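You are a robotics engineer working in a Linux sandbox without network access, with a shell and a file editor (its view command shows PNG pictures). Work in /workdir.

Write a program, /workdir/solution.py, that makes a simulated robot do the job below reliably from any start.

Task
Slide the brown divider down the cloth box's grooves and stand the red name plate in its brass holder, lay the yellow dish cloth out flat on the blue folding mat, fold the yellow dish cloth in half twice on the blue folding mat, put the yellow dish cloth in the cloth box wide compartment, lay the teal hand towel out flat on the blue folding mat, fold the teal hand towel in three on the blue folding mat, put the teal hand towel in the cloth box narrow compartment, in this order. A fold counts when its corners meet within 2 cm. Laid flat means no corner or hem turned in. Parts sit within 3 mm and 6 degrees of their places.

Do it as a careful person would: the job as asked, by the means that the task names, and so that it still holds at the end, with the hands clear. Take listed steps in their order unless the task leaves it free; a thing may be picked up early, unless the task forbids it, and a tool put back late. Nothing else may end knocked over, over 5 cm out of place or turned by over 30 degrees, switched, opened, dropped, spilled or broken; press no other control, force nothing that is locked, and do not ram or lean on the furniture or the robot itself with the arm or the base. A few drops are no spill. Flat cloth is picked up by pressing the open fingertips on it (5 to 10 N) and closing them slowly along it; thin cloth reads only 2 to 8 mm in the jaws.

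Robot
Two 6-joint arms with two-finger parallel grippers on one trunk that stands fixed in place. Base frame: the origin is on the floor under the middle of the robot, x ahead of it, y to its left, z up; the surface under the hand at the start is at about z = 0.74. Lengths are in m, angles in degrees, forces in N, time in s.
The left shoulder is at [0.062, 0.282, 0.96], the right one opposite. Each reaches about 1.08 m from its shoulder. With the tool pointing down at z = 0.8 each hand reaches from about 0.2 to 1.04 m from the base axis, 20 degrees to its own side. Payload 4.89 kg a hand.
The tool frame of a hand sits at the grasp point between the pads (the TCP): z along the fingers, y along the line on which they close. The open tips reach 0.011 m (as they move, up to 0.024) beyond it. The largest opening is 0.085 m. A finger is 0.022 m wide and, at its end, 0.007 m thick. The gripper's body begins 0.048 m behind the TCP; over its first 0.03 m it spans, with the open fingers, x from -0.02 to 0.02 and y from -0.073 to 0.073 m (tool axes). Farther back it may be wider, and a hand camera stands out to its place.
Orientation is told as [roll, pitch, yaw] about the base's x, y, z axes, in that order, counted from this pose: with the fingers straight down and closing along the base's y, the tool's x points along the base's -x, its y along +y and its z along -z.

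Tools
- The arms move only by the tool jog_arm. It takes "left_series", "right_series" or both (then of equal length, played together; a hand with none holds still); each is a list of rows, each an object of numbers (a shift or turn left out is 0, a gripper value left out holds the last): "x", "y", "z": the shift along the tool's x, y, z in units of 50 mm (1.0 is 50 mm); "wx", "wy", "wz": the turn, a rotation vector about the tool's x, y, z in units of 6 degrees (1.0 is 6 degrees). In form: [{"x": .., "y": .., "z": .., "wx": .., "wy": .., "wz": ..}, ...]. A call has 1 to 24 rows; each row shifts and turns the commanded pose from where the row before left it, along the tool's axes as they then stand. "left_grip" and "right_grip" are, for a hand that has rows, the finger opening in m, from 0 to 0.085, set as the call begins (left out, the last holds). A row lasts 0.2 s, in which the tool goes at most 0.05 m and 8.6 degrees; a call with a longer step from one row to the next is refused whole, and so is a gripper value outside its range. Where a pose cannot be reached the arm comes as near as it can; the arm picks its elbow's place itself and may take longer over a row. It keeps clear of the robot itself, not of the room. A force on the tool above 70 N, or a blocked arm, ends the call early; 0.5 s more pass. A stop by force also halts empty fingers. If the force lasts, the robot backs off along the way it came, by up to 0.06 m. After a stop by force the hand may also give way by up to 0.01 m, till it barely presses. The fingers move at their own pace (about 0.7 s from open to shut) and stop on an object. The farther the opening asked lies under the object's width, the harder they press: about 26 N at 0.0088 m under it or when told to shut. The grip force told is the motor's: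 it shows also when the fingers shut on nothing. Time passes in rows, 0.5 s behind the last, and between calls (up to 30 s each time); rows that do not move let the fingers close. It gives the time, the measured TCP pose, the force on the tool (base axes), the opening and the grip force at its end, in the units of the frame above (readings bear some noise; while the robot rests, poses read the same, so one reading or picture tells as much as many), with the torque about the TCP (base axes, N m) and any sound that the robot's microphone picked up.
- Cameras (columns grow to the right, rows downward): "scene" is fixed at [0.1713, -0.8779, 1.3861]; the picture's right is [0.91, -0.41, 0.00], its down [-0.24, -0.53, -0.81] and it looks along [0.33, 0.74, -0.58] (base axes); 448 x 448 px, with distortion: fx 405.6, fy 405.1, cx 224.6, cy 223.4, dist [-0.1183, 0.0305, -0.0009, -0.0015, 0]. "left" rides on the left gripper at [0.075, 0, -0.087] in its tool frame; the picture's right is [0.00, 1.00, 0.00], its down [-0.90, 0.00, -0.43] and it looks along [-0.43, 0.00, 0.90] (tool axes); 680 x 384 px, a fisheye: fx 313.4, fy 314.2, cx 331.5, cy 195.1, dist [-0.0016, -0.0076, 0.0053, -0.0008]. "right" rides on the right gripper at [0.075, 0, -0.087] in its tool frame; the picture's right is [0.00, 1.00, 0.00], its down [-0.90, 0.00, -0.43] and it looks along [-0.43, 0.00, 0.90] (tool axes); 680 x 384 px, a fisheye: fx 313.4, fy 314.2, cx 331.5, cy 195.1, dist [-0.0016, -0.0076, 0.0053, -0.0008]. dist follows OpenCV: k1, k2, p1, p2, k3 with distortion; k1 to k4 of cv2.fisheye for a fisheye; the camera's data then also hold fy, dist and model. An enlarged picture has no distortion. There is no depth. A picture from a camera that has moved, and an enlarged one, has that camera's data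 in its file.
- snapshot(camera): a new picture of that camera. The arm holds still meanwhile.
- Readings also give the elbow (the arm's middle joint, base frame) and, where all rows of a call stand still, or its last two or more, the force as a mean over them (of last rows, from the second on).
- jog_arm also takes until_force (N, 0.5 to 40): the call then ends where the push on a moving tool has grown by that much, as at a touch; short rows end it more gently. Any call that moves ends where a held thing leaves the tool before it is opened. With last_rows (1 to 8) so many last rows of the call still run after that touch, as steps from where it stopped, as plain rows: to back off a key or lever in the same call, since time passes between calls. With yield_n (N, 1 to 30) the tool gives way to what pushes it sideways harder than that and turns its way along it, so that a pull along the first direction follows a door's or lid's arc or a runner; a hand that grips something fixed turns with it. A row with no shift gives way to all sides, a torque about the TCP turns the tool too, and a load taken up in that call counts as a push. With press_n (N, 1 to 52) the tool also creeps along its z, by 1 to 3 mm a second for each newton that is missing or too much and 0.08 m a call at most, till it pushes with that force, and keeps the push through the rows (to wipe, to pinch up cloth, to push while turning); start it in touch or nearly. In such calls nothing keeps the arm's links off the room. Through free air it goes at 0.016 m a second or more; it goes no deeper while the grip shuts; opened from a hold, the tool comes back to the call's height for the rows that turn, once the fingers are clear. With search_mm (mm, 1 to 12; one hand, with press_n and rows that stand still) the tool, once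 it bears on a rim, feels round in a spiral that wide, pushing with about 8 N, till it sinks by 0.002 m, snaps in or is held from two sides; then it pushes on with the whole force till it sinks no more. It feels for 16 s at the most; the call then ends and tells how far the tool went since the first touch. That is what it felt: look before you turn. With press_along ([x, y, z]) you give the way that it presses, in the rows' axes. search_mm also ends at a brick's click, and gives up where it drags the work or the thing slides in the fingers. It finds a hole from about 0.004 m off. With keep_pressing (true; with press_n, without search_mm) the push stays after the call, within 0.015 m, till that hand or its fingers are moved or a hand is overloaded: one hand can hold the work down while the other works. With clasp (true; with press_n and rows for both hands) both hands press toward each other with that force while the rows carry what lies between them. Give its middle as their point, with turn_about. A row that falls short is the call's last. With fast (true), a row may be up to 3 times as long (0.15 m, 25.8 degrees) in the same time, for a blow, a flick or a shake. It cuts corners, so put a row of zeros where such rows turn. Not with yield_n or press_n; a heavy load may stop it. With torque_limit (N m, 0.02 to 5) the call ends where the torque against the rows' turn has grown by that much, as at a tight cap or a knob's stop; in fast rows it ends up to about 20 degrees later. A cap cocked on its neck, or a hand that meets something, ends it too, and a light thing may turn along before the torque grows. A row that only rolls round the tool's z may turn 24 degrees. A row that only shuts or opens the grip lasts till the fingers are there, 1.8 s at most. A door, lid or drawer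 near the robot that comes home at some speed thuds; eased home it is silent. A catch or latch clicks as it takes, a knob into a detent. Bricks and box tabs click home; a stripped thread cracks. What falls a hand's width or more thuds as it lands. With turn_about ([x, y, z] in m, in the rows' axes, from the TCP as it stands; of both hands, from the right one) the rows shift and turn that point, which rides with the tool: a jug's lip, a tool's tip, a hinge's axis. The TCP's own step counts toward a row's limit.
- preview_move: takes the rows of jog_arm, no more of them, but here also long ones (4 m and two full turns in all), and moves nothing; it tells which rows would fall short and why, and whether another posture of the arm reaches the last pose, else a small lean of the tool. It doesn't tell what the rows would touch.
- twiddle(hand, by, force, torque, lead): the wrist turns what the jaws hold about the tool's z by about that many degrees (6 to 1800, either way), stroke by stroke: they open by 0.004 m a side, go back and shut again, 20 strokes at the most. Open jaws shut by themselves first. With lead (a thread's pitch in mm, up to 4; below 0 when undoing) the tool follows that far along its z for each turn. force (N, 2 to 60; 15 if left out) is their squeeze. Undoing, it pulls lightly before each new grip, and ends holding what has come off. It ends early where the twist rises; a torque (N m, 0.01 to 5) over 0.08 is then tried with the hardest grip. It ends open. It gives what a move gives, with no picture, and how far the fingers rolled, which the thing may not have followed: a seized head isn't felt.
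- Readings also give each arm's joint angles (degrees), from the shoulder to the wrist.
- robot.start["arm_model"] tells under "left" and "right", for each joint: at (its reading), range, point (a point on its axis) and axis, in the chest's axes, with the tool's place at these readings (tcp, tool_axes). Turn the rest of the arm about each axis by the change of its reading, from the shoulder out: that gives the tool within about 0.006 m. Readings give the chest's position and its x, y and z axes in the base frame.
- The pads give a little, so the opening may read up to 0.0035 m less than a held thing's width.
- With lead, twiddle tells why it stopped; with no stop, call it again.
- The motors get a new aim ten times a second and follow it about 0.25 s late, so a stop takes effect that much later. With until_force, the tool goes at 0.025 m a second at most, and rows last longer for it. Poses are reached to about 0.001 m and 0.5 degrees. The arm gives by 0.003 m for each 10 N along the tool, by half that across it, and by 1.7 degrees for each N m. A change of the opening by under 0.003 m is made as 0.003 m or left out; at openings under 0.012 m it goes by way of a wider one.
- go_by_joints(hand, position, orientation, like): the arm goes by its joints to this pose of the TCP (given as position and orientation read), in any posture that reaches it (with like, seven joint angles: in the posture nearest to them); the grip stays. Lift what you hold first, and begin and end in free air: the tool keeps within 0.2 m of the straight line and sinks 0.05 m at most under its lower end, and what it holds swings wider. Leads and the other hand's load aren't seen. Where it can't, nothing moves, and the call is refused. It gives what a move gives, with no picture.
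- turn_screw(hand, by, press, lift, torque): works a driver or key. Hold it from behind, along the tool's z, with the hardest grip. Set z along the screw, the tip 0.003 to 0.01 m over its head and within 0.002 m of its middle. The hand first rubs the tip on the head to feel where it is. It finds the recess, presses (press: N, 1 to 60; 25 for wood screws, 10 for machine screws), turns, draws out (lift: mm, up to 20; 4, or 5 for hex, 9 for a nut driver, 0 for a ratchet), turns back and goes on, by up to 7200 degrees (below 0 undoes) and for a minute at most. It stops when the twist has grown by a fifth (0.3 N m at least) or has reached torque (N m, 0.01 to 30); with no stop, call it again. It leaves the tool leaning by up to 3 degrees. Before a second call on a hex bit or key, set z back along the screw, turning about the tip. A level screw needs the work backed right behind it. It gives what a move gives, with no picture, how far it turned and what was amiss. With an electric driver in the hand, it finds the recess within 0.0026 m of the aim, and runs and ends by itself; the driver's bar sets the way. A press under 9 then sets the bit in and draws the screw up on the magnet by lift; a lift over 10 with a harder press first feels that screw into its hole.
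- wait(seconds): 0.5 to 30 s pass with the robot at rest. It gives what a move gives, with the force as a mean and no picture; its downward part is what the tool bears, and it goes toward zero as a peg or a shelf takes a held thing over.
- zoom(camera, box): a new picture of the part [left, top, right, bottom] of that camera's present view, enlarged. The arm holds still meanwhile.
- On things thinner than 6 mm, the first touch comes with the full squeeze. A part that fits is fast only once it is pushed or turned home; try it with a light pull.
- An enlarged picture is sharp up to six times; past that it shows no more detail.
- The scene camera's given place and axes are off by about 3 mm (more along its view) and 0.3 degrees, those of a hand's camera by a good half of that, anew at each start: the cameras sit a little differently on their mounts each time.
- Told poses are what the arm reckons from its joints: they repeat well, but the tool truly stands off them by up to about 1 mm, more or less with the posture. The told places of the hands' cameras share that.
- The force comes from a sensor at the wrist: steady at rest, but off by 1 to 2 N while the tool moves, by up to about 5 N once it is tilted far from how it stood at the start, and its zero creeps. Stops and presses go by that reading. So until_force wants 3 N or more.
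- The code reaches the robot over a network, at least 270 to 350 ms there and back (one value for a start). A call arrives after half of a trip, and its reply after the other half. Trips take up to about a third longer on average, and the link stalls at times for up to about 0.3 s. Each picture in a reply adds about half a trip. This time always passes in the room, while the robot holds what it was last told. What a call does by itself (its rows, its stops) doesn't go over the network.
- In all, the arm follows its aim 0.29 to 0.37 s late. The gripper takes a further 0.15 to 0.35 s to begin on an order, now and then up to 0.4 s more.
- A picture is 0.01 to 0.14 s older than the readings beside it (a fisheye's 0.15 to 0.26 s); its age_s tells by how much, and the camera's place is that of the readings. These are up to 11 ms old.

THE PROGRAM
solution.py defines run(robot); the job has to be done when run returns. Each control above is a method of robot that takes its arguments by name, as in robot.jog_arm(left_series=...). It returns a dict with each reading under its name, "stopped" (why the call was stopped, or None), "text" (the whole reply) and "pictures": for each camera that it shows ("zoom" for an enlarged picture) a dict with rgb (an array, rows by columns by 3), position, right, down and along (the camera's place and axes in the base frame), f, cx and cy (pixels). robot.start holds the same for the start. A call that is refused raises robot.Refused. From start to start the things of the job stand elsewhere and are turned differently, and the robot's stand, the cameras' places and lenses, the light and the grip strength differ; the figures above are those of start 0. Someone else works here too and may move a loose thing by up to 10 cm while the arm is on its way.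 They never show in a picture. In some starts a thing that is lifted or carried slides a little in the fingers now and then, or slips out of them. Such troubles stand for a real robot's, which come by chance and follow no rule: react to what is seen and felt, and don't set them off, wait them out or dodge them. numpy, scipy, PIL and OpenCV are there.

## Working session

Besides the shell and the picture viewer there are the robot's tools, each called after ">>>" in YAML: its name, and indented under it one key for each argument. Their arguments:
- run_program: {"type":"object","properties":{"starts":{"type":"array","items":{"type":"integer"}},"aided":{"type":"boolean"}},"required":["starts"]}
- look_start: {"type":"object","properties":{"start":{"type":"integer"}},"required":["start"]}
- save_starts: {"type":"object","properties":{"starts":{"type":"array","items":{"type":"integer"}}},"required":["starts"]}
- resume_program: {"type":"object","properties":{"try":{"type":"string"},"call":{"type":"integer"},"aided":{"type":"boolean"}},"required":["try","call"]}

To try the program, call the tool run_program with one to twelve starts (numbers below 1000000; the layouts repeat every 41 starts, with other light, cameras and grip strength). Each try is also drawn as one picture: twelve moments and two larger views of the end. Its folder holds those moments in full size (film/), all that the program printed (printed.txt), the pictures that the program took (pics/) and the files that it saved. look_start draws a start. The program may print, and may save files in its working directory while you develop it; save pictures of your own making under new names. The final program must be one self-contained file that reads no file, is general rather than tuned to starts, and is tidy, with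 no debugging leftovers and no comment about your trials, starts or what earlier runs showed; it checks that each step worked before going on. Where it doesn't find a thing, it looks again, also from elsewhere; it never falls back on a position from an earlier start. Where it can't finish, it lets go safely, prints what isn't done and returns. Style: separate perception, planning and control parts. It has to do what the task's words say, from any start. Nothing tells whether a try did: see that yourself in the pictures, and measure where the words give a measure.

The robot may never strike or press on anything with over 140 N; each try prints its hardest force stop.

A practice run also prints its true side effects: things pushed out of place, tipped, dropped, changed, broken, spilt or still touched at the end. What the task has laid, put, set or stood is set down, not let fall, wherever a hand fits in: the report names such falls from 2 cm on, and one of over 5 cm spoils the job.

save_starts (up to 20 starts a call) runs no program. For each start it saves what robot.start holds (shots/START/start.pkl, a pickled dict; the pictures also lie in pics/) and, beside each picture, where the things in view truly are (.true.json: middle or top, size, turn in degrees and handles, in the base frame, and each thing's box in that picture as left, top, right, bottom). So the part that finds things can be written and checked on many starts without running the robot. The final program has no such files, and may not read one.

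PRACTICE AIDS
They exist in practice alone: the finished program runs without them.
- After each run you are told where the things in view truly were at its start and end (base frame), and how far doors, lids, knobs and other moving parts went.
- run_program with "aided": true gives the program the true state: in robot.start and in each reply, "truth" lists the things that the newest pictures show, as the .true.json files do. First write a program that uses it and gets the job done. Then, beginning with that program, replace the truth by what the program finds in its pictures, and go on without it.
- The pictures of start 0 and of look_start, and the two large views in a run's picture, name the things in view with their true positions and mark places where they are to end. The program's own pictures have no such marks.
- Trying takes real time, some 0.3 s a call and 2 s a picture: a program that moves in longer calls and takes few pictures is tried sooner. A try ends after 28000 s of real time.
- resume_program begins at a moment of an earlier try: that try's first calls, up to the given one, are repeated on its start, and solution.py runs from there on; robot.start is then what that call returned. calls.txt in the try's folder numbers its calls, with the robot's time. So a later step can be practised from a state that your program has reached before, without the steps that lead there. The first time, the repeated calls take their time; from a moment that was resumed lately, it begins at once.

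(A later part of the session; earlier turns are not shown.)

```bash
cd /workdir && cat src/32_cloth_hands.py src/30_control.py
```

```text
PINCH_FORCE, CREEP_FORCE, STROKE_FORCE = 7.0, 5.0, 3.5
SLACK = 0.013
ONE_PLY, TWO_PLIES, FOUR_PLIES = 0.0008, 0.0018, 0.0027       # the least that these read in the jaws
DOUBLE_RIDGE = 0.0044                                         # two layers that have both gathered into a ridge


class ClothHands:
    """Pinching, carrying and releasing cloth."""

    def __init__(self, rig):
        self.rig = rig

    def holding(self, hands, least=ONE_PLY):
        return all(least < self.rig.opening(hand) < GATHERED - 0.001 for hand in hands)

    def bear_down(self, hands, force):
        for rows in (5, 3, 3, 3):
            self.rig.hold(hands, rows=rows, press_n=force)
            if all(self.rig.force(hand)[2] > 0.6 * force for hand in hands):
                return

    def creep(self, poses, force, **options):
        """Go to the poses without ceasing to press on the cloth."""
        rig = self.rig
        rig.move({hand: pose.at(rig.pose(hand).tip[2]) for hand, pose in poses.items()}, speed=0.02, press_n=force, **options)

    def gather(self, start, end, steps, force):
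        """Work the pressing fingers from one pose and opening to the other."""
        for share in np.linspace(0.0, 1.0, steps + 1)[1:]:
            self.creep({hand: pose.toward(end[hand], share) for hand, pose in start.items()}, force,
                       grip={hand: pose.opening + share * (end[hand].opening - pose.opening) for hand, pose in start.items()})

    def shut(self, hands):
        if self.rig.hold(hands, grip=0.0):
            self.rig.shift(hands, z=0.002, grip=0.0)

    def pinch(self, path, least=ONE_PLY, force=CREEP_FORCE, dig=False):
        """Press the open fingers on the cloth and shut them slowly along it, as the path's first poses tell.

        Returns the rest of the path if each hand holds at least that much; else spreads the cloth out again.
        With `dig`, a hand that stays empty beside a full one tries once more, farther in.
        """
        rig, (hovering, landed, opened, shut, *onward) = self.rig, path
        if not rig.travel(hovering, grip={hand: pose.opening for hand, pose in opened.items()}):
            return None
        self.bear_down(opened, force)
        if any(distance(landed[hand].tip, opened[hand].tip) > 0.002 for hand in opened):
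            self.creep(opened, force)
        self.gather(opened, shut, 4, force)
        self.shut(opened)
        empty = [hand for hand in opened if not self.holding([hand])]
        if dig and len(empty) == 1 and len(opened) == 2:
            self.dig(empty[0], opened[empty[0]], shut[empty[0]])
        if self.holding(opened, least):
            return onward
        self.gather(shut, opened, 2, CREEP_FORCE)
        return None

    def dig(self, hand, opened, shut):
        rig = self.rig
        deeper = unit((shut.tip - opened.tip)[:2])
        rig.move({hand: replace(shut.shifted(0.006 * deeper, 0.008), lean=shut.lean - (shut.lean @ deeper) * deeper)})
        rig.hold([hand], grip=PINCH_OPENING)
        self.bear_down([hand], PINCH_FORCE)
        rig.hold([hand], grip=GATHERED, press_n=PINCH_FORCE)
        self.shut([hand])

    def carry(self, path, speed=0.2):
        """Follow the path; tells whether the cloth is still held at its end."""
        stopped = self.rig.move(*path, speed=speed)
        return not stopped and self.holding(path[0])

    def stretch(self, widest):
        """Draw the hands apart till the cloth between them is taut."""
        poses = {hand: self.rig.pose(hand) for hand in HANDS}
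        line = (poses["left"].tip - poses["right"].tip)[:2]
        shift = unit(line) * max(widest - np.linalg.norm(line), 0.0) / 2
        self.rig.move({hand: pose.shifted(SIDE[hand] * shift) for hand, pose in poses.items()},
                      speed=0.025, until_force=3.0)
        return self.holding(HANDS)

    def release(self, hands, opening=0.03):
        self.rig.hold(hands, grip=opening)

    def lay(self, path, speed):
        """Carry the cloth along the path, taking it anew where the fingers open. Tells whether it got there."""
        carried = list(takewhile(lambda poses: not any(pose.opening for pose in poses.values()), path[:-1]))
        if not (self.carry(carried[:1], speed) and self.carry(carried[1:], speed)):
            return False
        if len(carried) == len(path) - 1:
            self.slip_off(path[-1])
        else:
            self.release(path[0])
            self.uncurl(path[len(carried):], start=carried[-1])
        return True

    def uncurl(self, path, most=GATHERED, start=None):
        """Shut the hovering fingers on a standing hem, take it along the path and slip off it.

        A hand whose end of the hem has lain down by itself holds that end in place meanwhile.
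        """
        rig, (clasp, _, *bending, laid, off) = self.rig, path
        rig.move(clasp, speed=0.04, grip=CLASP_OPENING, start=start)
        for opening in ((CLASP_OPENING + GATHERED) / 2, GATHERED):
            rig.hold(clasp, grip=opening)
        self.shut(clasp)
        empty = {hand: pose for hand, pose in clasp.items() if not ONE_PLY < rig.opening(hand) < most}
        if len(empty) < len(clasp):
            down, up = ({hand: pose.shifted(z=z) for hand, pose in empty.items()} for z in (-0.0035, 0.005))
            rig.move(*({**poses, **down} for poses in (clasp, *bending)), {**laid, **up}, speed=0.12)
        self.slip_off({hand: replace(rig.pose(hand), tip=rig.pose(hand).tip + off[hand].tip - laid[hand].tip) for hand in clasp})

    def slip_off(self, poses):
        slack = {hand: self.rig.opening(hand) + SLACK for hand in poses}
        self.release(poses, slack)
        self.rig.move(poses, speed=0.06, grip={hand: max(pose.opening, slack[hand]) for hand, pose in poses.items()})

    def drag(self, path):
        """Pinch the cloth and take it along the path, whether or not all of it follows."""
        for poses in self.pinch(path) or []:
            self.rig.move(poses, speed=0.12)
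        self.release(path[0])

    def stroke(self, path):
        """Press the shut fingertips lightly on the cloth and draw them along it."""
        start, end, off = path
        if self.rig.travel(start, grip=0.0):
            self.bear_down(start, STROKE_FORCE)
            self.creep(end, STROKE_FORCE)
            self.rig.move(off, speed=0.06)

    def put_down(self, mat):
        """Lay whatever a hand still holds down on the mat."""
        rig = self.rig
        hands = [hand for hand in HANDS if self.holding([hand])]
        if not hands:
            return
        middle = np.mean([rig.pose(hand).tip[:2] for hand in hands], axis=0)
        shift = mat.world(np.clip(mat.local(middle), -0.06, 0.06)) - middle
        rig.travel({hand: within_reach(hand, replace(rig.pose(hand).shifted(shift).at(MAT_Z + 0.02), lean=np.zeros(2)))
                    for hand in hands})
        self.release(hands)


# =============================================================================
# Control
# =============================================================================

ROW_SECONDS, ROW_SHIFT, ROW_TURN, ROWS_PER_CALL = 0.2, 0.05, 6.0, 24


class Rig:
    """The robot's calls, in terms of poses and pictures."""

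    def __init__(self, robot):
        self.robot = robot
        self.readings = dict(robot.start)
        self.cast = {hand: np.zeros(2) for hand in HANDS}
        self.mount = {hand: np.zeros(6) for hand in HANDS}
        self.lens = {}
        self.parking = {hand: self.pose(hand) for hand in HANDS}
        self.obstacles = []

    def _call(self, control, **arguments):
        reply = getattr(self.robot, control)(**arguments)
        self.readings.update(reply)
        return reply

    def pose(self, hand):
        turn = Rotation.from_euler("xyz", self.readings[hand + "_orientation"], degrees=True)
        pose = Pose.from_tool(np.array(self.readings[hand + "_position"], float), turn.as_matrix() @ TOOL_DOWN)
        return replace(pose, yaw=wrap(pose.yaw, around=arm_plane(hand, pose)[0]), opening=self.opening(hand))

    def opening(self, hand):
        return self.readings[hand + "_opening"]

    def force(self, hand):
        return np.array(self.readings[hand + "_ft_force"], float)

    def steady_torque(self, hand):
        self.hold([hand], rows=2)
        return np.array(self.readings[hand + "_ft_torque"], float)

    def snapshot(self, hand):
        self.lens[hand] = self._call("snapshot", camera=hand)["pictures"][hand]
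        return Picture(self.lens[hand], self.cast[hand], self.mount[hand])

    def close_up(self, hand, points):
        """An enlarged picture of the part of the view that holds the points."""
        if hand not in self.lens:
            self.snapshot(hand)
        pose = self.pose(hand)
        cos, sin = direction(CAMERA_TILT)
        right, down, along = np.array([[0, 1, 0], [-cos, 0, -sin], [-sin, 0, cos]]) @ pose.axes.T
        camera = Picture({**self.lens[hand], "position": pose.tcp + pose.axes @ CAMERA_MOUNT,
                          "right": right, "down": down, "along": along})
        pixels = camera.project(points)
        size = np.array(camera.rgb.shape[1::-1])
        low = np.clip(np.floor(pixels.min(axis=0)), 0, size - 40)
        high = np.clip(np.ceil(pixels.max(axis=0)), low + 40, size)
        reply = self._call("zoom", camera=hand, box=[int(v) for v in (*low, *high)])
        return Picture(reply["pictures"]["zoom"], self.cast[hand], self.mount[hand])

    @staticmethod
    def _rows(poses):
        rows = []
        for before, after in zip(poses, poses[1:]):
            shift = before.axes.T @ (after.tcp - before.tcp) / ROW_SHIFT
            turn = Rotation.from_matrix(before.axes.T @ after.axes).as_rotvec(degrees=True) / ROW_TURN
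            rows.append(dict(zip(("x", "y", "z", "wx", "wy", "wz"), map(float, (*shift, *turn)))))
        return rows

    @staticmethod
    def _steps(start, waypoints, speed):
        """The waypoints cut into steps of one row each, all hands in time with each other."""
        steps = []
        for goal in waypoints:
            count = 0
            for hand in goal:
                turn = np.hypot(goal[hand].yaw - start[hand].yaw, distance(goal[hand].lean, start[hand].lean))
                way = max(distance(goal[hand].tip, start[hand].tip), distance(goal[hand].tcp, start[hand].tcp))
                count = max(count, int(np.ceil(way / (speed * ROW_SECONDS) - 0.02)), int(np.ceil(turn / 7.5 - 0.02)))
            steps += [{hand: start[hand].toward(goal[hand], k / count) for hand in goal} for k in range(1, count + 1)]
            start = goal
        return steps or [start]

    def move(self, *waypoints, speed=0.23, grip=None, start=None, **options):
        """Go through waypoints, each {hand: Pose}. Tells why the robot stopped early, if it did.

        `start` is where the hands were last sent, for when something pushes them off it.
        """
        hands = list(waypoints[0])
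        setbacks = 0
        while waypoints:
            start = start or {hand: self.pose(hand) for hand in hands}
            steps = self._steps(start, waypoints, speed)
            now = steps[:ROWS_PER_CALL]
            series = {hand: self._rows([start[hand]] + [step[hand] for step in now]) for hand in hands}
            stopped = self._jog(series, grip, options)
            if stopped:
                return stopped
            done = len(now)
            if not options and self.miss(now[-1]) > 0.012:
                setbacks += 1
                if setbacks > 2:
                    return "the arm fell short"
                done = min(range(done), key=lambda k: self.miss(now[k]))
            waypoints, start = steps[done:], None
        return None

    def miss(self, goals):
        return max((distance(self.pose(hand).tip, goal.tip) for hand, goal in goals.items()), default=0.0)

    def hold(self, hands, rows=1, grip=None, **options):
        """Stand still for some rows, to work the fingers or to press."""
        return self._jog({hand: [{"z": 0.0}] * rows for hand in hands}, grip, options) if hands else None

    def _jog(self, series, grip, options):
        arguments = {hand + "_series": rows for hand, rows in series.items()}
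        if grip is not None:
            grips = grip if isinstance(grip, dict) else dict.fromkeys(series, grip)
            arguments.update({hand + "_grip": float(opening) for hand, opening in grips.items()})
        return self._call("jog_arm", **arguments, **options)["stopped"]

    def shift(self, hands, xy=(0.0, 0.0), z=0.0, **options):
        return self.move({hand: self.pose(hand).shifted(xy, z) for hand in hands}, **options)

    def travel(self, goals, clear=TABLE_Z + 0.11, **options):
        """Go to the goals, parking a hand that has none. Tells whether the hands arrived."""
        starts = {hand: self.pose(hand) for hand in HANDS}
        if hand_gap(goals) < 0.5 * HAND_CLEARANCE:
            return False
        waypoints = route(starts, {**self.parking, **goals}, clear, self.obstacles)
        if "grip" in options and any(pose.tip[2] < TABLE_Z + 0.05 for pose in starts.values()):
            self.move(waypoints.pop(0))
        self.move(*waypoints, **options)
        return self.miss(goals) < 0.006

    def touch_down(self, hand, goal, force):
        """Go slowly toward the goal till the hand bears on something. Tells how far short of the goal it stays."""
        way = unit(goal.tip - self.pose(hand).tip)
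        self.move({hand: goal}, speed=0.02, until_force=force)
        return (goal.tip - self.pose(hand).tip) @ way
```

```bash
cd /workdir && cat src/26_plan_cloth.py
```

```text
# =============================================================================
# Planning: cloth
# =============================================================================

LAYER = 0.0013                        # thickness of one layer of cloth
PINCH_OPENING, CLASP_OPENING, GATHERED = 0.048, 0.046, 0.013
CREASE_BITE, CREASE_ROLL = 0.022, 0.014
CORNER_INSET, HEM_INSET, FOLD_INSET = FINGER_HALF_WIDTH + 0.005, 0.028, 0.03
CLASPED = 0.012                       # so much of a clasped hem is in the jaws
TIGHTENING = 0.005                    # a pleat is drawn so far past the hem, to set its lower crease
OFF_MIDDLE = 0.02                     # a doubled side is taken so much nearer to its loose corners
STAGGER = 0.0035                      # so far one of two hems may lie behind the other
TOP_THIRD = 0.308                     # share of a pleated cloth that its top layer takes
LAYING_LEAN = 25.0
LEAST_PINCH_GAP = 0.10
MOSTLY_OPEN = 0.66                    # share of the cloth's area


@dataclass
class Pinch:
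    """The fingertips gather a ridge of cloth at `point` as they shut along `across`.

    In a one-sided pinch the inner finger, to which `across` points, stays where it is.
    """
    point: np.ndarray
    across: np.ndarray
    opening: float = PINCH_OPENING
    layers: int = 1
    one_sided: bool = False
    step: float = 0.0         # the outer fingertip stands so much lower than the inner one
    roll: float = 0.0         # the pressing hand draws the top so far inward before it shuts

    @classmethod
    def at_edge(cls, edge, inward, bite, layers=1, roll=0.0):
        """The outer finger comes down beside the cloth and sweeps all layers up against the inner one."""
        return cls(edge + (bite + roll - 0.005) * inward, inward, bite + roll + 0.008, layers, True, 0.0007 * layers, roll=roll)

    @classmethod
    def on_line(cls, point, inward, bite):
        """Both fingers stand on the cloth and raise a ridge whose top is at that point."""
        return cls(point + (bite / 2 - 0.004) * inward, inward, bite + 0.002, one_sided=True)

    @property
    def yaw(self):
        return bearing(self.across) + 90.0

    @property
    def poses(self):
        """The hand as it hovers, lands, begins to shut and has gathered the cloth."""
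        shut = replace(self.held(self.point, self.layers * LAYER), opening=GATHERED)
        opened = replace(shut, opening=self.opening)
        if self.one_sided:
            lean = -np.degrees(self.step / self.opening) * self.across
            opened = replace(opened.shifted((0.005 - self.opening / 2) * self.across), lean=lean)
            shut = replace(shut, lean=lean - 2.2 * self.across)
        landed = opened.shifted(-self.roll * self.across)
        return [landed.shifted(z=0.005), landed, opened, shut]

    def touches(self, outline):
        """Whether an open finger would come down on what lies within the outline."""
        middle = self.poses[1].tip[:2]
        return outside(outline, [middle + way * (self.opening + FINGERTIP) / 2 * self.across for way in (1, -1)]).min() < 0.015

    def held(self, xy, height, turn=0.0):
        return Pose(at_height(xy, MAT_Z + height), self.yaw + turn)


def vertex_pinch(cloth, vertex, toward, inset=CORNER_INSET):
    """A pinch at a vertex, across the leg that points most nearly toward a place."""
    if not 68.0 < vertex.angle < 125.0:
        return Pinch.at_edge(vertex.point, vertex.inward, cloth.bite)
    way = int(np.argmax([leg @ (toward - vertex.point) for leg in vertex.legs]))
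    inset += 0.01 * ramp(vertex.angle, 88.0, 68.0)
    return Pinch.at_edge(vertex.point + inset * vertex.legs[way], left_of(vertex.legs[way]) * (1, -1)[way], cloth.bite)


def facing_offsets(sheet, side, inset):
    """For both ends of a side: the offset from its middle, and that of the place across from it on the opposite side."""
    return [(end * (sheet.lengths[side] / 2 - inset), -end * (sheet.lengths[side - 2] / 2 - inset)) for end in (-1, 1)]


def opening_pairs(cloth, shape):
    """Pairs of pinches by which the lifted cloth should fall more open, as (merit, pinches)."""
    options = []
    count = len(shape.outline)
    for vertex, way in product(shape.vertices, (1, -1)):
        steps = shape.edge_end(vertex, way)
        end = (vertex.index + way * steps) % count
        rim = shape.rim.take(vertex.index + way * np.arange(min(steps, 80)), mode="wrap")
        hem = vertex.cornerness * (0.4 + 0.6 * ramp(np.median(rim), 0.014, 0.006))
        length = distance(vertex.point, shape.outline[end])
        if length > cloth.side + 0.015:
            continue
        mates = [v for v in shape.vertices if abs(wrap(v.index - end, period=count)) < 8]
        if mates:
            merit = hem * (1.0 + 2.0 * ramp(length, 0.1, cloth.side) + mates[0].cornerness)
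            mate = vertex_pinch(cloth, mates[0], vertex.point)
        else:
            end = (end - way * 20) % count
            merit = hem * (1.0 + 2.0 * ramp(length - 0.02, 0.1, cloth.side))
            mate = Pinch.at_edge(shape.outline[end], shape.inward[end], cloth.bite)
        options.append((merit, [vertex_pinch(cloth, vertex, shape.outline[end]), mate]))
    for first, second in combinations(shape.vertices, 2):
        length = distance(first.point, second.point)
        merit = sum(0.4 * v.cornerness + 0.15 * ramp(v.blunt, 0.005, 0.002) for v in (first, second))
        merit += 0.4 * ramp(length, 0.1, 0.3)
        if length < cloth.side + 0.015:
            merit += 1.2 * first.cornerness * second.cornerness
        options.append((merit, [vertex_pinch(cloth, first, second.point), vertex_pinch(cloth, second, first.point)]))
    return options


def hem_pairs(cloth, shape):
    """Pairs of pinches at the ends of each side of a cloth that lies mostly open, as (merit, pinches)."""
    corners = [min(shape.vertices, key=lambda v: distance(v.point, corner) - 0.03 * v.cornerness + 4 * v.blunt)
               for corner in shape.bounds.corners()]
    options = []
    for first, second in zip(corners, corners[1:] + corners[:1]):
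        merit = 3.0 * ramp(distance(first.point, second.point), 0.7 * cloth.side, 0.97 * cloth.side)
        merit += sum(vertex.cornerness + 0.4 * ramp(shape.rise(vertex.point), 0.008, 0.002) for vertex in (first, second))
        merit += 0.3 * abs(unit(second.point - first.point)[0])
        options.append((merit, [vertex_pinch(cloth, first, second.point, HEM_INSET),
                                vertex_pinch(cloth, second, first.point, HEM_INSET)]))
    return options


def triangle_pairs(cloth, shape):
    """For a cloth folded along a diagonal: an end of the fold, and the upper of the two corners opposite it."""
    first, second = max(combinations(shape.vertices, 2), key=lambda pair: distance(pair[0].point, pair[1].point))
    if distance(first.point, second.point) < 1.1 * cloth.side:
        return []
    options = []
    for apex, end in product(shape.vertices, (first, second)):
        if min(distance(apex.point, first.point), distance(apex.point, second.point)) > 0.6 * cloth.side:
            upper = Pinch(apex.point + (PINCH_OPENING / 2 + 0.016) * apex.inward, apex.inward, layers=2)
            options.append((4.5 * apex.cornerness, [upper, vertex_pinch(cloth, end, apex.point)]))
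    return options


def lifting_options(cloth, shape, one_handed, keep_off):
    """Sets of one or two pinches to lift a cloth by and lay it down more open, the most promising first."""
    if shape.area > MOSTLY_OPEN * cloth.side ** 2:
        pairs = hem_pairs(cloth, shape)
    else:
        pairs = opening_pairs(cloth, shape) + triangle_pairs(cloth, shape)
    options = [(merit, pinches) for merit, pinches in pairs
               if distance(pinches[0].point, pinches[1].point) >= LEAST_PINCH_GAP and not one_handed]
    options += [(0.5 * vertex.cornerness + 0.1 * ramp(vertex.blunt, 0.005, 0.002),
                 [Pinch.at_edge(vertex.point, vertex.inward, cloth.bite)]) for vertex in shape.vertices]
    return [pinches for _, pinches in sorted(options, key=lambda option: -option[0])
            if keep_off is None or not any(pinch.touches(keep_off) for pinch in pinches)]


def vault(pose, xy, z, lean=(0.0, 0.0)):
    """From the pose to a place, over a hump that keeps the held cloth slack."""
    goal = Pose(at_height(xy, z), pose.yaw, pose.lean + lean)
    return [pose.toward(goal, share).shifted(z=0.3 * distance(pose.tip[:2], xy)) for share in (0.36, 0.64)] + [goal]


def slipping_off(track, way):
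    """The track, and after it the pose to which the slackened fingers slip off what they held."""
    return track + [track[-1].shifted(0.018 * way, 0.012)]


def uncurling_track(pose, way, goal):
    """Clasp the hem that stands up at the pose, take it back till it is bent the other way, and lay it on the goal."""
    clasp = [replace(pose, opening=CLASP_OPENING), replace(pose, opening=GATHERED)]
    bent = vault(pose, pose.tip[:2] - 0.075 * way, pose.tip[2] + 0.021, LAYING_LEAN * way)
    return slipping_off(clasp + bent + vault(bent[-1], goal - CLASPED * way, pose.tip[2] + 0.011), way)


def landing_track(cloth, pose, way, onward=0.01):
    """Set a pinched hem down at the pose, then take the curl out of it and lay it that much farther on."""
    hem = pose.tip[:2] + cloth.bite * way
    return [pose] + uncurling_track(pose.shifted((cloth.bite / 2 - 0.003) * way, -0.001), way, hem + onward * way)


def dragging_track(cloth, pinch, site):
    """Let the cloth hang from one pinch, then draw it across the site with its hollow side up."""
    turn = wrap(site.yaw - 90.0 - bearing(pinch.across), period=180.0)
    way = direction(bearing(pinch.across) + turn)
    places = [(-0.19, 1.27 * cloth.side), (-0.19, 1.1 * cloth.side), (0.08, 0.03), (0.11, 0.005)]
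    *drawn, last = (pinch.held(site.world([-0.03, 0.0]) + along * way, height, turn) for along, height in places)
    return pinch.poses + [pinch.held(pinch.point, 0.18)] + drawn + landing_track(cloth, last, way)


def hanging_tracks(cloth, pinches, site):
    """Lift the cloth by two pinches till it hangs over the site, the hands side by side."""
    line = pinches[0].point - pinches[1].point
    middle = pinches[1].point + line / 2
    turn = wrap(site.yaw + 90.0 - bearing(line), period=180.0)
    height = cloth.side + 0.02
    tracks = []
    for pinch, sign in zip(pinches, (1, -1)):
        twist = turn + wrap(bearing(line) - pinch.yaw, period=180.0)
        track = pinch.poses
        for share, z in ((0.0, 0.08), (0.25, 0.2), (0.5, height), (0.75, height), (1.0, height)):
            xy = middle + share * (site.world([-0.03, 0.0]) - middle)
            xy = xy + sign * np.linalg.norm(line) / 2 * direction(bearing(line) + share * turn)
            track.append(pinch.held(xy, z, share * twist))
        tracks.append(track)
    return tracks


def laying_path(cloth, pinches, hanging, site):
    """From hanging taut between the hands, draw the cloth down onto the site, the way that turns it over."""
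    line = pinches[0].point - pinches[1].point
    way = np.copysign(1.0, -line[1] * left_of(line) @ sum(pinch.across for pinch in pinches))
    gap = distance(hanging["left"].tip, hanging["right"].tip) - 0.003
    middle = max(0.0, gap / 2 - 0.135)
    end = cloth.side / 2 - cloth.bite - 0.005
    profile = [(end - cloth.side - 0.015, cloth.side), (end - cloth.side - 0.005, cloth.side - 0.05), (end - 0.03, 0.024), (end, 0.005)]
    tracks = []
    for hand in HANDS:
        *drawn, last = (replace(hanging[hand], tip=at_height(site.world([way * x, middle + SIDE[hand] * gap / 2]), MAT_Z + z),
                                opening=0.0) for x, z in profile)
        track = drawn + landing_track(cloth, last, way * site.axes[0])
        tracks.append([within_reach(hand, pose, spare=0.008) for pose in track])
    return [dict(zip(HANDS, poses)) for poses in zip(*tracks)]


def turned_in_flaps(cloth, shape):
    """Where a nearly flat cloth falls short of its square, as (how far, place on its outline, way out), corners first."""
    square = shape.sheet.full_square(cloth.side)
    border = np.concatenate([np.linspace(start, end, 6)[:-1] for start, end in zip(square, np.roll(square, -1, axis=0))])
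    flaps = []
    for count, point in enumerate(border):
        index = np.linalg.norm(shape.outline - point, axis=1).argmin()
        crease, corner = shape.outline[index], count % 5 == 0
        length, way = distance(point, crease), unit(point - crease)
        if length < 0.006 or way @ shape.inward[index] > 0.0:
            continue
        if corner:
            crease = crease + left_of(way) * np.clip(left_of(way) @ (square.mean(axis=0) - crease) / 14, -0.01, 0.01)
        flaps.append((length + corner, (length, crease, way)))
    return [flap for _, flap in sorted(flaps, key=lambda flap: -flap[0])]


def smoothing_track(cloth, length, crease, way, ground=MAT_Z):
    """Lay down a flap that stands up at the cloth's edge."""
    border = crease + length * way
    clasp = Pose(at_height(border - max(length, cloth.bite / 2) * way, ground + 0.004), bearing(way) + 90.0)
    return uncurling_track(clasp, way, border)


def stroking_track(start, shift, z):
    """Press on the cloth at a place and draw it along."""
    end = Pose(at_height(start + shift, z), bearing(shift))
    return [end.shifted(-shift, 0.006), end, end.shifted(z=0.03)]


def tautening_strokes(cloth, sheet):
    """Strokes that draw out the corners of a wrinkled cloth which fall farthest short of its square."""
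    square = sheet.full_square(cloth.side)
    lags = [(corner, min(square - corner, key=np.linalg.norm)) for corner in sheet.corners]
    return [stroking_track(corner + 0.04 * unit(sheet.centre - corner), lag + 0.002 * unit(lag), MAT_Z + 3 * LAYER)
            for corner, lag in sorted(lags, key=lambda lag: -np.linalg.norm(lag[1]))[:2] if np.linalg.norm(lag) > 0.006]


def flipping(cloth, shape, side, layers, loose_way):
    """Lay a side over the cloth onto the opposite one: a single layer by its corners, a doubled one by its middle."""
    sheet, tracks = shape.sheet, []
    aside = np.copysign(OFF_MIDDLE, -left_of(sheet.inward(side)) @ loose_way)
    for offset, far_offset in facing_offsets(sheet, side, FOLD_INSET) if layers == 1 else [(aside, -aside)]:
        hem, far = sheet.hem(side, offset), sheet.hem(side + 2, far_offset)
        pinch = Pinch.at_edge(sheet.edge(side, offset), sheet.inward(side), cloth.bite + STAGGER * (layers - 1), layers)
        way = unit(far - hem)
        landing = far + (0.001 * (layers - 1) - cloth.bite) * way
        ground = max(layers * LAYER, shape.height_near(landing + cloth.bite / 2 * way) - 0.003)
        *over, last = vault(pinch.held(pinch.point, layers * LAYER), landing, MAT_Z + ground + layers * LAYER + 0.0035)
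        tracks.append(pinch.poses + over + landing_track(cloth, last, way, onward=0.0))
    return tracks


def topping_track(cloth, shape, hem_way, loose_way):
    """Lay down the top one of the loose corners of a cloth folded in four."""
    corner, way = shape.sheet.corner_toward(loose_way), -shape.sheet.inward(shape.sheet.side_facing(hem_way))
    border = corner + np.copysign(CORNER_INSET, left_of(way) @ -loose_way) * left_of(way)
    return smoothing_track(cloth, 0.0, border, way, MAT_Z + 0.006)


def pleating(cloth, sheet, side):
    """Lift the line a third in from a side and lay it on the opposite hem, which folds the cloth in three."""
    tracks = []
    for offset, far_offset in facing_offsets(sheet, side, 0.028):
        hem, far = sheet.hem(side, offset), sheet.hem(side + 2, far_offset)
        way = unit(far - hem)
        pinch = Pinch.on_line(hem + TOP_THIRD * (far - hem), way, cloth.bite)
        over = vault(pinch.held(pinch.point, LAYER), far - cloth.bite / 2 * way, MAT_Z + 0.01, LAYING_LEAN * way)
        tracks.append(slipping_off(pinch.poses + over + [over[-1].shifted(TIGHTENING * way)], way))
    return tracks


def drawing_in(sheet, side, space):
    """Take a folded cloth by its last crease, and draw it round and in over the box's wall, trailing behind the hand."""
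    pinch = Pinch.at_edge(sheet.edge(side), sheet.inward(side), CREASE_BITE, 4, CREASE_ROLL)
    wall, way = space.size[1] / 2, -space.axes[1]
    places = [(xy, 0.03) for xy in np.linspace(pinch.point, space.world([0.0, wall + 0.15]), 4)]
    places += [(space.world([0.0, y]), z) for y, z in ((wall + 0.09, 0.04), (wall + 0.03, 0.06), (wall - 0.03, 0.06),
                                                       (-0.05, 0.035), (-0.078, 0.013))]
    track, tail = pinch.poses, pinch.point + 0.06 * pinch.across
    for xy, z in places:
        tail = xy + 0.06 * unit(tail - xy)
        track.append(pinch.held(xy, z, wrap(bearing(tail - xy) - bearing(pinch.across))))
    return [slipping_off(track[:-1] + [replace(track[-1], lean=LAYING_LEAN * way)], way)]


def lifting_in(sheet, space):
    """Take a pleated strip by its thick side, lift it, and draw it in crosswise over the wall, which keeps its layers together."""
    side, offsets = sheet.side_facing(space.axes[0]), (-0.088, 0.088)
    bite = float(np.clip(sheet.depth(side) - 0.053, 0.02, 0.028))
    pinches = [Pinch.at_edge(sheet.edge(side, offset), sheet.inward(side), bite, 3) for offset in offsets]
    turn = wrap(space.yaw - bearing(pinches[0].across), period=180.0)
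    way = -direction(bearing(pinches[0].across) + turn)
    places = ((-0.07, 0.125), (-0.07, 0.085), (-0.03, 0.06), (0.004, 0.045), (0.023, 0.014))
    tracks = [pinch.poses + [pinch.held(pinch.point + 0.03 * pinch.across, 0.125)]
              + [pinch.held(space.world([0.0, 0.005]) + offset * left_of(way) + x * way, z, turn) for x, z in places]
              for pinch, offset in zip(pinches, offsets)]
    return [track + [replace(track[-1].shifted(-0.006 * way, 0.03), opening=0.026)] for track in tracks]


def squaring_strokes(cloth, sheet, space):
    """Strokes that draw the upper crease of a stowed strip out over the bottom hem, at each end where that sticks out."""
    side, tracks = sheet.side_facing(-space.axes[0]), []
    for offset, far_offset in facing_offsets(sheet, side, 0.035):
        hem, inward = sheet.edge(side, offset), sheet.inward(side)
        lag = distance(hem, sheet.edge(side + 2, far_offset)) - TOP_THIRD * cloth.side
        end, shift = hem + max(0.014, space.overhang(hem) + 0.017) * inward, -(lag + 0.002) * inward
        if 0.007 < lag < 0.03:
            tracks.append(stroking_track(end - shift, shift, BOX_FLOOR_Z + 3 * LAYER))
    return tracks


def layers_under_hand(cloth, shape):
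    """How high over the mat, in layers, a finger stands that presses on the folded cloth."""
    return round(cloth.side ** 2 / shape.area + (shape.z - MAT_Z) / LAYER)


def opening_pinches(cloth, shape, hem_way, loose_way):
    """Two pinches of the top layer of a folded cloth, behind its hem."""
    sheet, side = shape.sheet, shape.sheet.side_facing(hem_way)
    inward, room = sheet.inward(side), sheet.lengths[side] / 2 - HEM_INSET
    half = max(room, LEAST_PINCH_GAP / 2)
    aside = np.copysign(half - room, -left_of(inward) @ loose_way)
    return [replace(Pinch.on_line(sheet.edge(side, aside + end * half) + cloth.bite * inward, inward, cloth.bite),
                    layers=layers_under_hand(cloth, shape)) for end in (-1, 1)]


def unfolding_pinches(cloth, shape, loose_way):
    """Pinches of the top layer of a folded cloth, near its corners; first the one that lies farthest that way."""
    pinches = []
    for corner in sorted(shape.sheet.corners, key=lambda corner: -corner @ loose_way):
        inward = unit(shape.centre - corner)
        pinches.append(Pinch(corner + 0.06 * inward, inward, layers=layers_under_hand(cloth, shape)))
    return pinches


def clearing_tracks(cloth, shape, other, goal):
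    """Tracks that each take a cloth by its edge to the goal, first those that begin nearest to the other cloth."""
    nearest = 25 * np.argsort(outside(other.outline, shape.outline[::25]))
    pinches = [Pinch.at_edge(shape.outline[k], shape.inward[k], cloth.bite) for k in nearest]
    return [pinch.poses + [pinch.held(xy, z) for xy, z in ((pinch.point, 0.1), ((pinch.point + goal) / 2, 0.15), (goal, 0.04), (goal, 0.012))]
            for pinch in pinches if not pinch.touches(other.outline)]


def parting_pairs(tracks, others):
    """Pairs of a track of each kind that leave the hands room at their beginnings, the closest first."""
    pairs = [(distance(track[0].tip, other[0].tip), track, other) for track, other in product(tracks, others)
             if track[0].tip[1] > other[0].tip[1] - 0.03]
    return [[track, other] for gap, track, other in sorted(pairs, key=lambda pair: pair[0]) if gap > 0.14][:60:3]
```

```bash
cd /workdir && ls runs | tail -15; ls runs/079*10* | head -30; cat dev/b.sh dev/build.sh dev/full.py dev/hook.py | head -220
```

```text
077_start6
077_start63
078_start3
079_start1
079_start10
079_start12
079_start15
079_start16
079_start17
079_start2
079_start20
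079_start23
079_start35
079_start5
079_start8
calls.txt
film
film.png
log.txt
look_00.pkl
look_01.pkl
look_02.pkl
look_03.pkl
look_04.pkl
look_05.pkl
look_06.pkl
look_07.pkl
look_08.pkl
look_09.pkl
look_10.pkl
look_11.pkl
look_12.pkl
look_13.pkl
look_14.pkl
look_15.pkl
look_16.pkl
look_17.pkl
look_18.pkl
look_19.pkl
pics
printed.txt
shot118.jpg
shot268.jpg
solution.py
#!/bin/bash
cd /workdir; dev/build.sh dev/hook.py dev/rec.py dev/common.py "$@"
#!/bin/bash
# usage: build.sh [dev tails...]  -> solution.py ; also dev/lib.py
cd /workdir
cat src/*.py > dev/lib.py
if [ $# -eq 0 ]; then cp dev/lib.py solution.py; else cat dev/lib.py dev/log.py "$@" > solution.py; fi
python3 -m py_compile solution.py && echo built; date

# whole job; gives up on a cloth at a clock limit
LIMITS={'y':720,'t':1150}
class Timeout(StepFailed): pass
_lk=ClothJob.look
def _lk2(self,*a):
    _lk(self,*a)
    if self.shape.area<0.7*self.cloth.side**2 and self.shape.sheet.side_dents.max()<0.012: side(self.rig,at_height(self.shape.centre,0.75),0.15)
    if self.rig.readings['clock']>LIMITS[self.cloth.name[0]]-150 and self.tolerance<0.05: self.tolerance=0.05;print('NOTE LOOSE')
ClothJob.look=_lk2
_ll=ClothJob.lift_and_lay
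def _ll2(self,*a,**k):
    if self.rig.readings['clock']>LIMITS['t']: raise Timeout('time')
    return _ll(self,*a,**k)
ClothJob.lift_and_lay=_ll2
ClothJob.finish=_fin2
run=guarded(run)

import pickle, time, traceback
def truth(rig,name):
    for t in rig.readings.get('truth',[]) or []:
        if t['name'].startswith(name): return t
def tc(rig,name):
    t=truth(rig,name)
    return t and (t['own_corners'],t['lies_open'],t['top_z'])
def guarded(f):
    def run(robot):
        try: f(robot)
        except Exception:
            print(traceback.format_exc());_b.print(traceback.format_exc()[-90:])
    return run
NCALL=[0]
_oc=Rig._call
def _lc(self,control,**a):
    t=time.time();r=_oc(self,control,**a);NCALL[0]+=1
    if control=='jog_arm':
        hs=[h for h in HANDS if h+'_series' in a]
        print('  #%d jog %d rows real %.1f clock %.1f'%(NCALL[0],len(a[hs[0]+'_series']),time.time()-t,r['clock']),{k:v for k,v in a.items() if 'series' not in k},*[(h[0],self.pose(h).tip.round(4).tolist(),round(float(self.pose(h).yaw),1),self.pose(h).lean.round(1).tolist(),r[h+'_ft_force'],r[h+'_opening'],r[h+'_grasp_force'],round(float(r[h+'_ft_torque'][0]),3)) for h in hs],('TOUCH '+r['stopped'][11:32] if 'as much as' in (r['stopped'] or '') else (r['stopped'] or '')[:200]),[l[:260] for l in r['text'].split('\n') if not l.startswith(('left_','right_','chest','clock','left joints','right joints')) and not (r['stopped'] and r['stopped'][:25] in l)] or '')
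    return r
Rig._call=_lc

def side(rig,point,half=0.07):
    if 'scene' not in rig.lens: rig.lens['scene']=rig._call('snapshot',camera='scene')['pictures']['scene']
    d=rig.lens['scene']
    A=np.array([d['right'],d['down'],d['along']]);s=A@(np.array(point)-d['position'])
    u=s[:2]/s[2];r2=u@u;u=u*(1+d['dist'][0]*r2+d['dist'][1]*r2*r2)
    c=np.array([d['cx'],d['cy']])+d['f']*u;w=max(20,d['f']*half/s[2])
    box=[int(np.clip(v,0,448)) for v in (*(c-w),*(c+w))]
    try: keep(rig._call('zoom',camera='scene',box=box)['pictures']['zoom'])
    except Exception as e: print('side',e)
def keep(d):
    im=np.asarray(d['rgb']).astype(np.float32);im=np.clip(im*(215/np.percentile(im,99)),0,255).astype(np.uint8)
    cv2.imwrite('shot%03d.jpg'%NCALL[0],im[:,:,::-1])
```

```bash
cd /workdir && cat src/40_bench.py; cat dev/rec.py dev/common.py | head -150
```

```text
# =============================================================================
# The job
# =============================================================================


class Bench:
    """What is known of the work place, and looking for things on it."""

    def __init__(self, rig):
        self.rig = rig
        self.mat = self.box = self.overview = None
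        self.fitted = []

    def search(self, name, likely, spot, height=0.52, back=0.02):
        """Look from one place after another till `spot` finds the thing in a hand's picture."""
        for hand, pose in lookouts(likely, self.rig.obstacles, height, back):
            self.rig.travel({hand: pose})
            self.overview = self.rig.snapshot(hand)
            found = spot(self.overview)
            if found is not None:
                return found
        raise StepFailed(f"the {name} is not to be seen")

    def survey(self):
        """Find the mat and tune both hand cameras by its colour and its edges."""
        rig = self.rig
        self.mat = self.search("blue folding mat", (0.5, 0.0), spot_mat, height=0.56)
        rig.parking = {hand: parking_pose(hand, self.mat) for hand in HANDS}
        rig.obstacles = room_obstacles(self.mat)
        pictures = {hand: [] for hand in HANDS}
        for poses in calibration_poses(self.mat):
            rig.travel(poses)
            for hand in HANDS:
                pictures[hand].append(rig.snapshot(hand))
        for hand in HANDS:
            rig.cast[hand] = colour_cast(pictures[hand][1], self.mat)
            balanced = [Picture(picture.data, rig.cast[hand]) for picture in pictures[hand]]
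            rig.mount[hand], self.mat = mounting_error(balanced, self.mat)

    def find_box(self):
        rig = self.rig

        def measure(picture):
            rough = spot_box(picture, self.mat)
            if rough is None:
                return None
            rig.travel({FITTING_HAND: overhead_viewpoint(FITTING_HAND, at_height(rough.centre, TABLE_Z), 0.5, rig.obstacles)})
            return measure_box(rig.close_up(FITTING_HAND, at_height(rough.corners(0.03), BOX_RIM_Z)), rough)

        beside_mat = self.mat.world([0.0, -(MAT_SIZE[1] + BOX_SIZE[1]) / 2])
        self.box = self.search("cloth box", beside_mat if self.box is None else self.box.centre, measure)
        rig.obstacles = room_obstacles(self.mat) + box_obstacles(self.box, self.fitted)
        return self.box

    def close_ups(self, hand, points, spread):
        """Enlarged pictures, from three sides, of what lies within the points."""
        pictures = []
        for view in stereo_viewpoints(hand, points[:, :2], points[:, 2].mean(), self.rig.obstacles, spread):
            self.rig.travel({hand: view})
            pictures.append(self.rig.close_up(hand, points))
        return pictures

    def find_part(self, part, likely):
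        """Where a part stands or lies."""
        def measure(picture):
            rough = spot_part(part, picture, self.mat)
            if rough is None:
                return None
            region = Rect.around(rough).corners(0.035)
            hand = FITTING_HAND if self.mat.local(rough)[:, 1].mean() < 0.12 else OTHER[FITTING_HAND]
            points = np.vstack([at_height(region, TABLE_Z), at_height(region, TABLE_Z + 0.06)])
            return measure_part(part, self.close_ups(hand, points, 0.45), part.seat(self.box))

        return set_upright(self.search(part.name, likely, measure, height=0.42, back=0.2))

    def find_cloth(self, cloth, likely):
        """How a cloth lies; measured anew if it reaches beyond the place where it was spotted."""
        def measure(picture):
            outline = spot_cloth(cloth, picture, self.mat, self.box)
            for _ in range(0 if outline is None else 3):
                region = Rect((outline.min(axis=0) + outline.max(axis=0)) / 2, np.ptp(outline, axis=0) + 0.04, 0.0)
                z = BOX_FLOOR_Z if self.box.overhang(region.centre) < 0.0 else MAT_Z
                pictures = self.close_ups(nearer_hand(region.centre), at_height(region.corners(), z + 0.005), 0.2)
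                shape = measure_cloth(cloth, pictures, region.corners(0.03), z, self.box)
                if shape is None or region.overhang(shape.seen).max() < -0.005:
                    return shape
                outline = shape.seen
            return None

        return self.search(cloth.name, likely, measure)
# records every cloth look (with truth when aided) and the pinches that follow it
REC={'n':0,'last':None}
def _dump():
    r=REC['last'];pickle.dump(r,open('look_%02d.pkl'%r['n'],'wb'))
_mc=measure_cloth
def measure_cloth(cloth,pictures,region,z,box):
    sh=_mc(cloth,pictures,region,z,box)
    rig=REC['rig']
    pics=[{**p.data,'position':p.position,'right':p.axes[0],'down':p.axes[1],'along':p.axes[2],'rgb':cv2.imencode('.jpg',np.asarray(p.data['rgb']),[1,98,cv2.IMWRITE_JPEG_SAMPLING_FACTOR,cv2.IMWRITE_JPEG_SAMPLING_FACTOR_444])[1].tobytes()} for p in pictures]
    cast=-np.log(pictures[0].rgb[0,0]/(np.asarray(pictures[0].data['rgb'])[0,0]+2.0))[[0,2]]
    REC['last']=dict(n=REC['n'],pics=pics,cast=cast,frame=region,cloth=cloth.name,truth=truth(rig,cloth.name),call=NCALL[0],z=z,pinches=[],note='',box=(box.centre,box.yaw))
    REC['n']+=1;_dump()
    if sh is not None:
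        s=sh.sheet
        print('RISE',[round(1000*sh.rise(c)) for c in s.corners],'peak',[round(1000*sh.peak(c)) for c in s.corners],'gap',[round(1000*corner_gap(cloth,sh,p)) for p in ((1,2),(2,2),(1,3))]);print('LOOK',REC['n']-1,cloth.name[0],'call',NCALL[0],'area %.3f'%(sh.area/cloth.side**2),'len',(s.lengths*1000).round(),'cd',(s.corner_dents*1000).round(),'sd',(s.side_dents*1000).round(),tc(rig,cloth.name))
    return sh
def note(t):
    REC['last']['note']+=t+' ';print('NOTE',t);_dump()
_h=ClothHands.pinch
def _h2(self,path,*a,**k):
    for p in path[3].values(): REC['last']['pinches'].append((p.tip[:2],direction(p.yaw)))
    _dump();r=_h(self,path,*a,**k)
    if not r: note('!PINCH')
    return r
ClothHands.pinch=_h2
_hh=ClothJob.handle
def _hh2(self,*a,**k):
    r=_hh(self,*a,**k)
    if r is None and 'NOPATH' not in REC['last']['note']: note('!NOPATH')
    return r
ClothJob.handle=_hh2
_cc=ClothHands.carry
def _cc2(self,*a,**k):
    r=_cc(self,*a,**k)
    if not r: note('!LOST')
    return r
ClothHands.carry=_cc2
_p=ClothHands.shut
def _p2(self,hands):
    _p(self,hands);note('/'.join('%s%.1f'%(h[0],1000*self.rig.opening(h)) for h in sorted(hands)))
ClothHands.shut=_p2
def _noted(f,t):
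    def g(*a,**k):
        note(t);return f(*a,**k)
    return g
DishClothJob.flip=_noted(DishClothJob.flip,'FLIP');pleating=_noted(pleating,'F3');smoothing_track=_noted(smoothing_track,'s')
ClothHands.stroke=_noted(ClothHands.stroke,'FIX');ClothHands.drag=_noted(ClothHands.drag,'CLEAR');topping_track=_noted(topping_track,'TOP')
ClothJob.stow=_noted(ClothJob.stow,'STOW');ClothJob.unfold=_noted(ClothJob.unfold,'UNFOLD')
_ri=Rig.__init__
def _ri2(self,robot):
    _ri(self,robot);REC['rig']=self
Rig.__init__=_ri2
def lab(robot,mx,my,cloth,fitted=()):
    rig=Rig(robot);b=Bench(rig)
    b.mat=Rect(np.array([mx,my]),MAT_SIZE,0.0)
    b.box=Rect(b.mat.world([0.0075,-0.35]),BOX_SIZE,0.0)
    rig.obstacles=room_obstacles(b.mat)+box_obstacles(b.box,[DIVIDER,NAME_PLATE]);b.fitted=[DIVIDER,NAME_PLATE]
    rig.parking={h:parking_pose(h,b.mat) for h in HANDS}
    for h in HANDS: rig.cast[h]=colour_cast(rig.snapshot(h),b.mat)
    J=(DishClothJob if cloth is DISH_CLOTH else HandTowelJob)(b);J.tolerance=0.02
    return J
def tipshot(rig,h,r=0.045):
    t=rig.pose(h).tip
    keep(rig.close_up(h,t+r*np.array([[1,1,0],[1,-1,0],[-1,1,0],[-1,-1,0],[0,0,1]])).data)
def spread(J,tag=''):
    c=np.array(truth(J.rig,J.cloth.name)['own_corners'])*1000
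    s=Sheet(J.shape.outline)
    _b.print(tag,np.int32((c-c.mean(0)).round()).tolist(),'max %.0f'%max(distance(a,b) for a in c for b in c),'len',np.int32((s.lengths*1000).round()).tolist())
WATCH=[None]
_c3=Rig._call
def _c4(self,control,**a):
    r=_c3(self,control,**a)
    t=WATCH[0] and control=='jog_arm' and truth(self,WATCH[0])
    if t: print('   C',' '.join('%d,%d,%d'%(round(c[0]*1000),round(c[1]*1000),round(c[2]*1000-742)) for c in t['own_corners']))
    return r
Rig._call=_c4
_fin=ClothJob.finish
def _fin2(self):
    WATCH[0]=self.cloth.name
    try: _fin(self)
    except StepFailed as e:
        _b.print('FAILED',e)
        if self.bench.box.overhang(self.shape.centre)>0: raise
```

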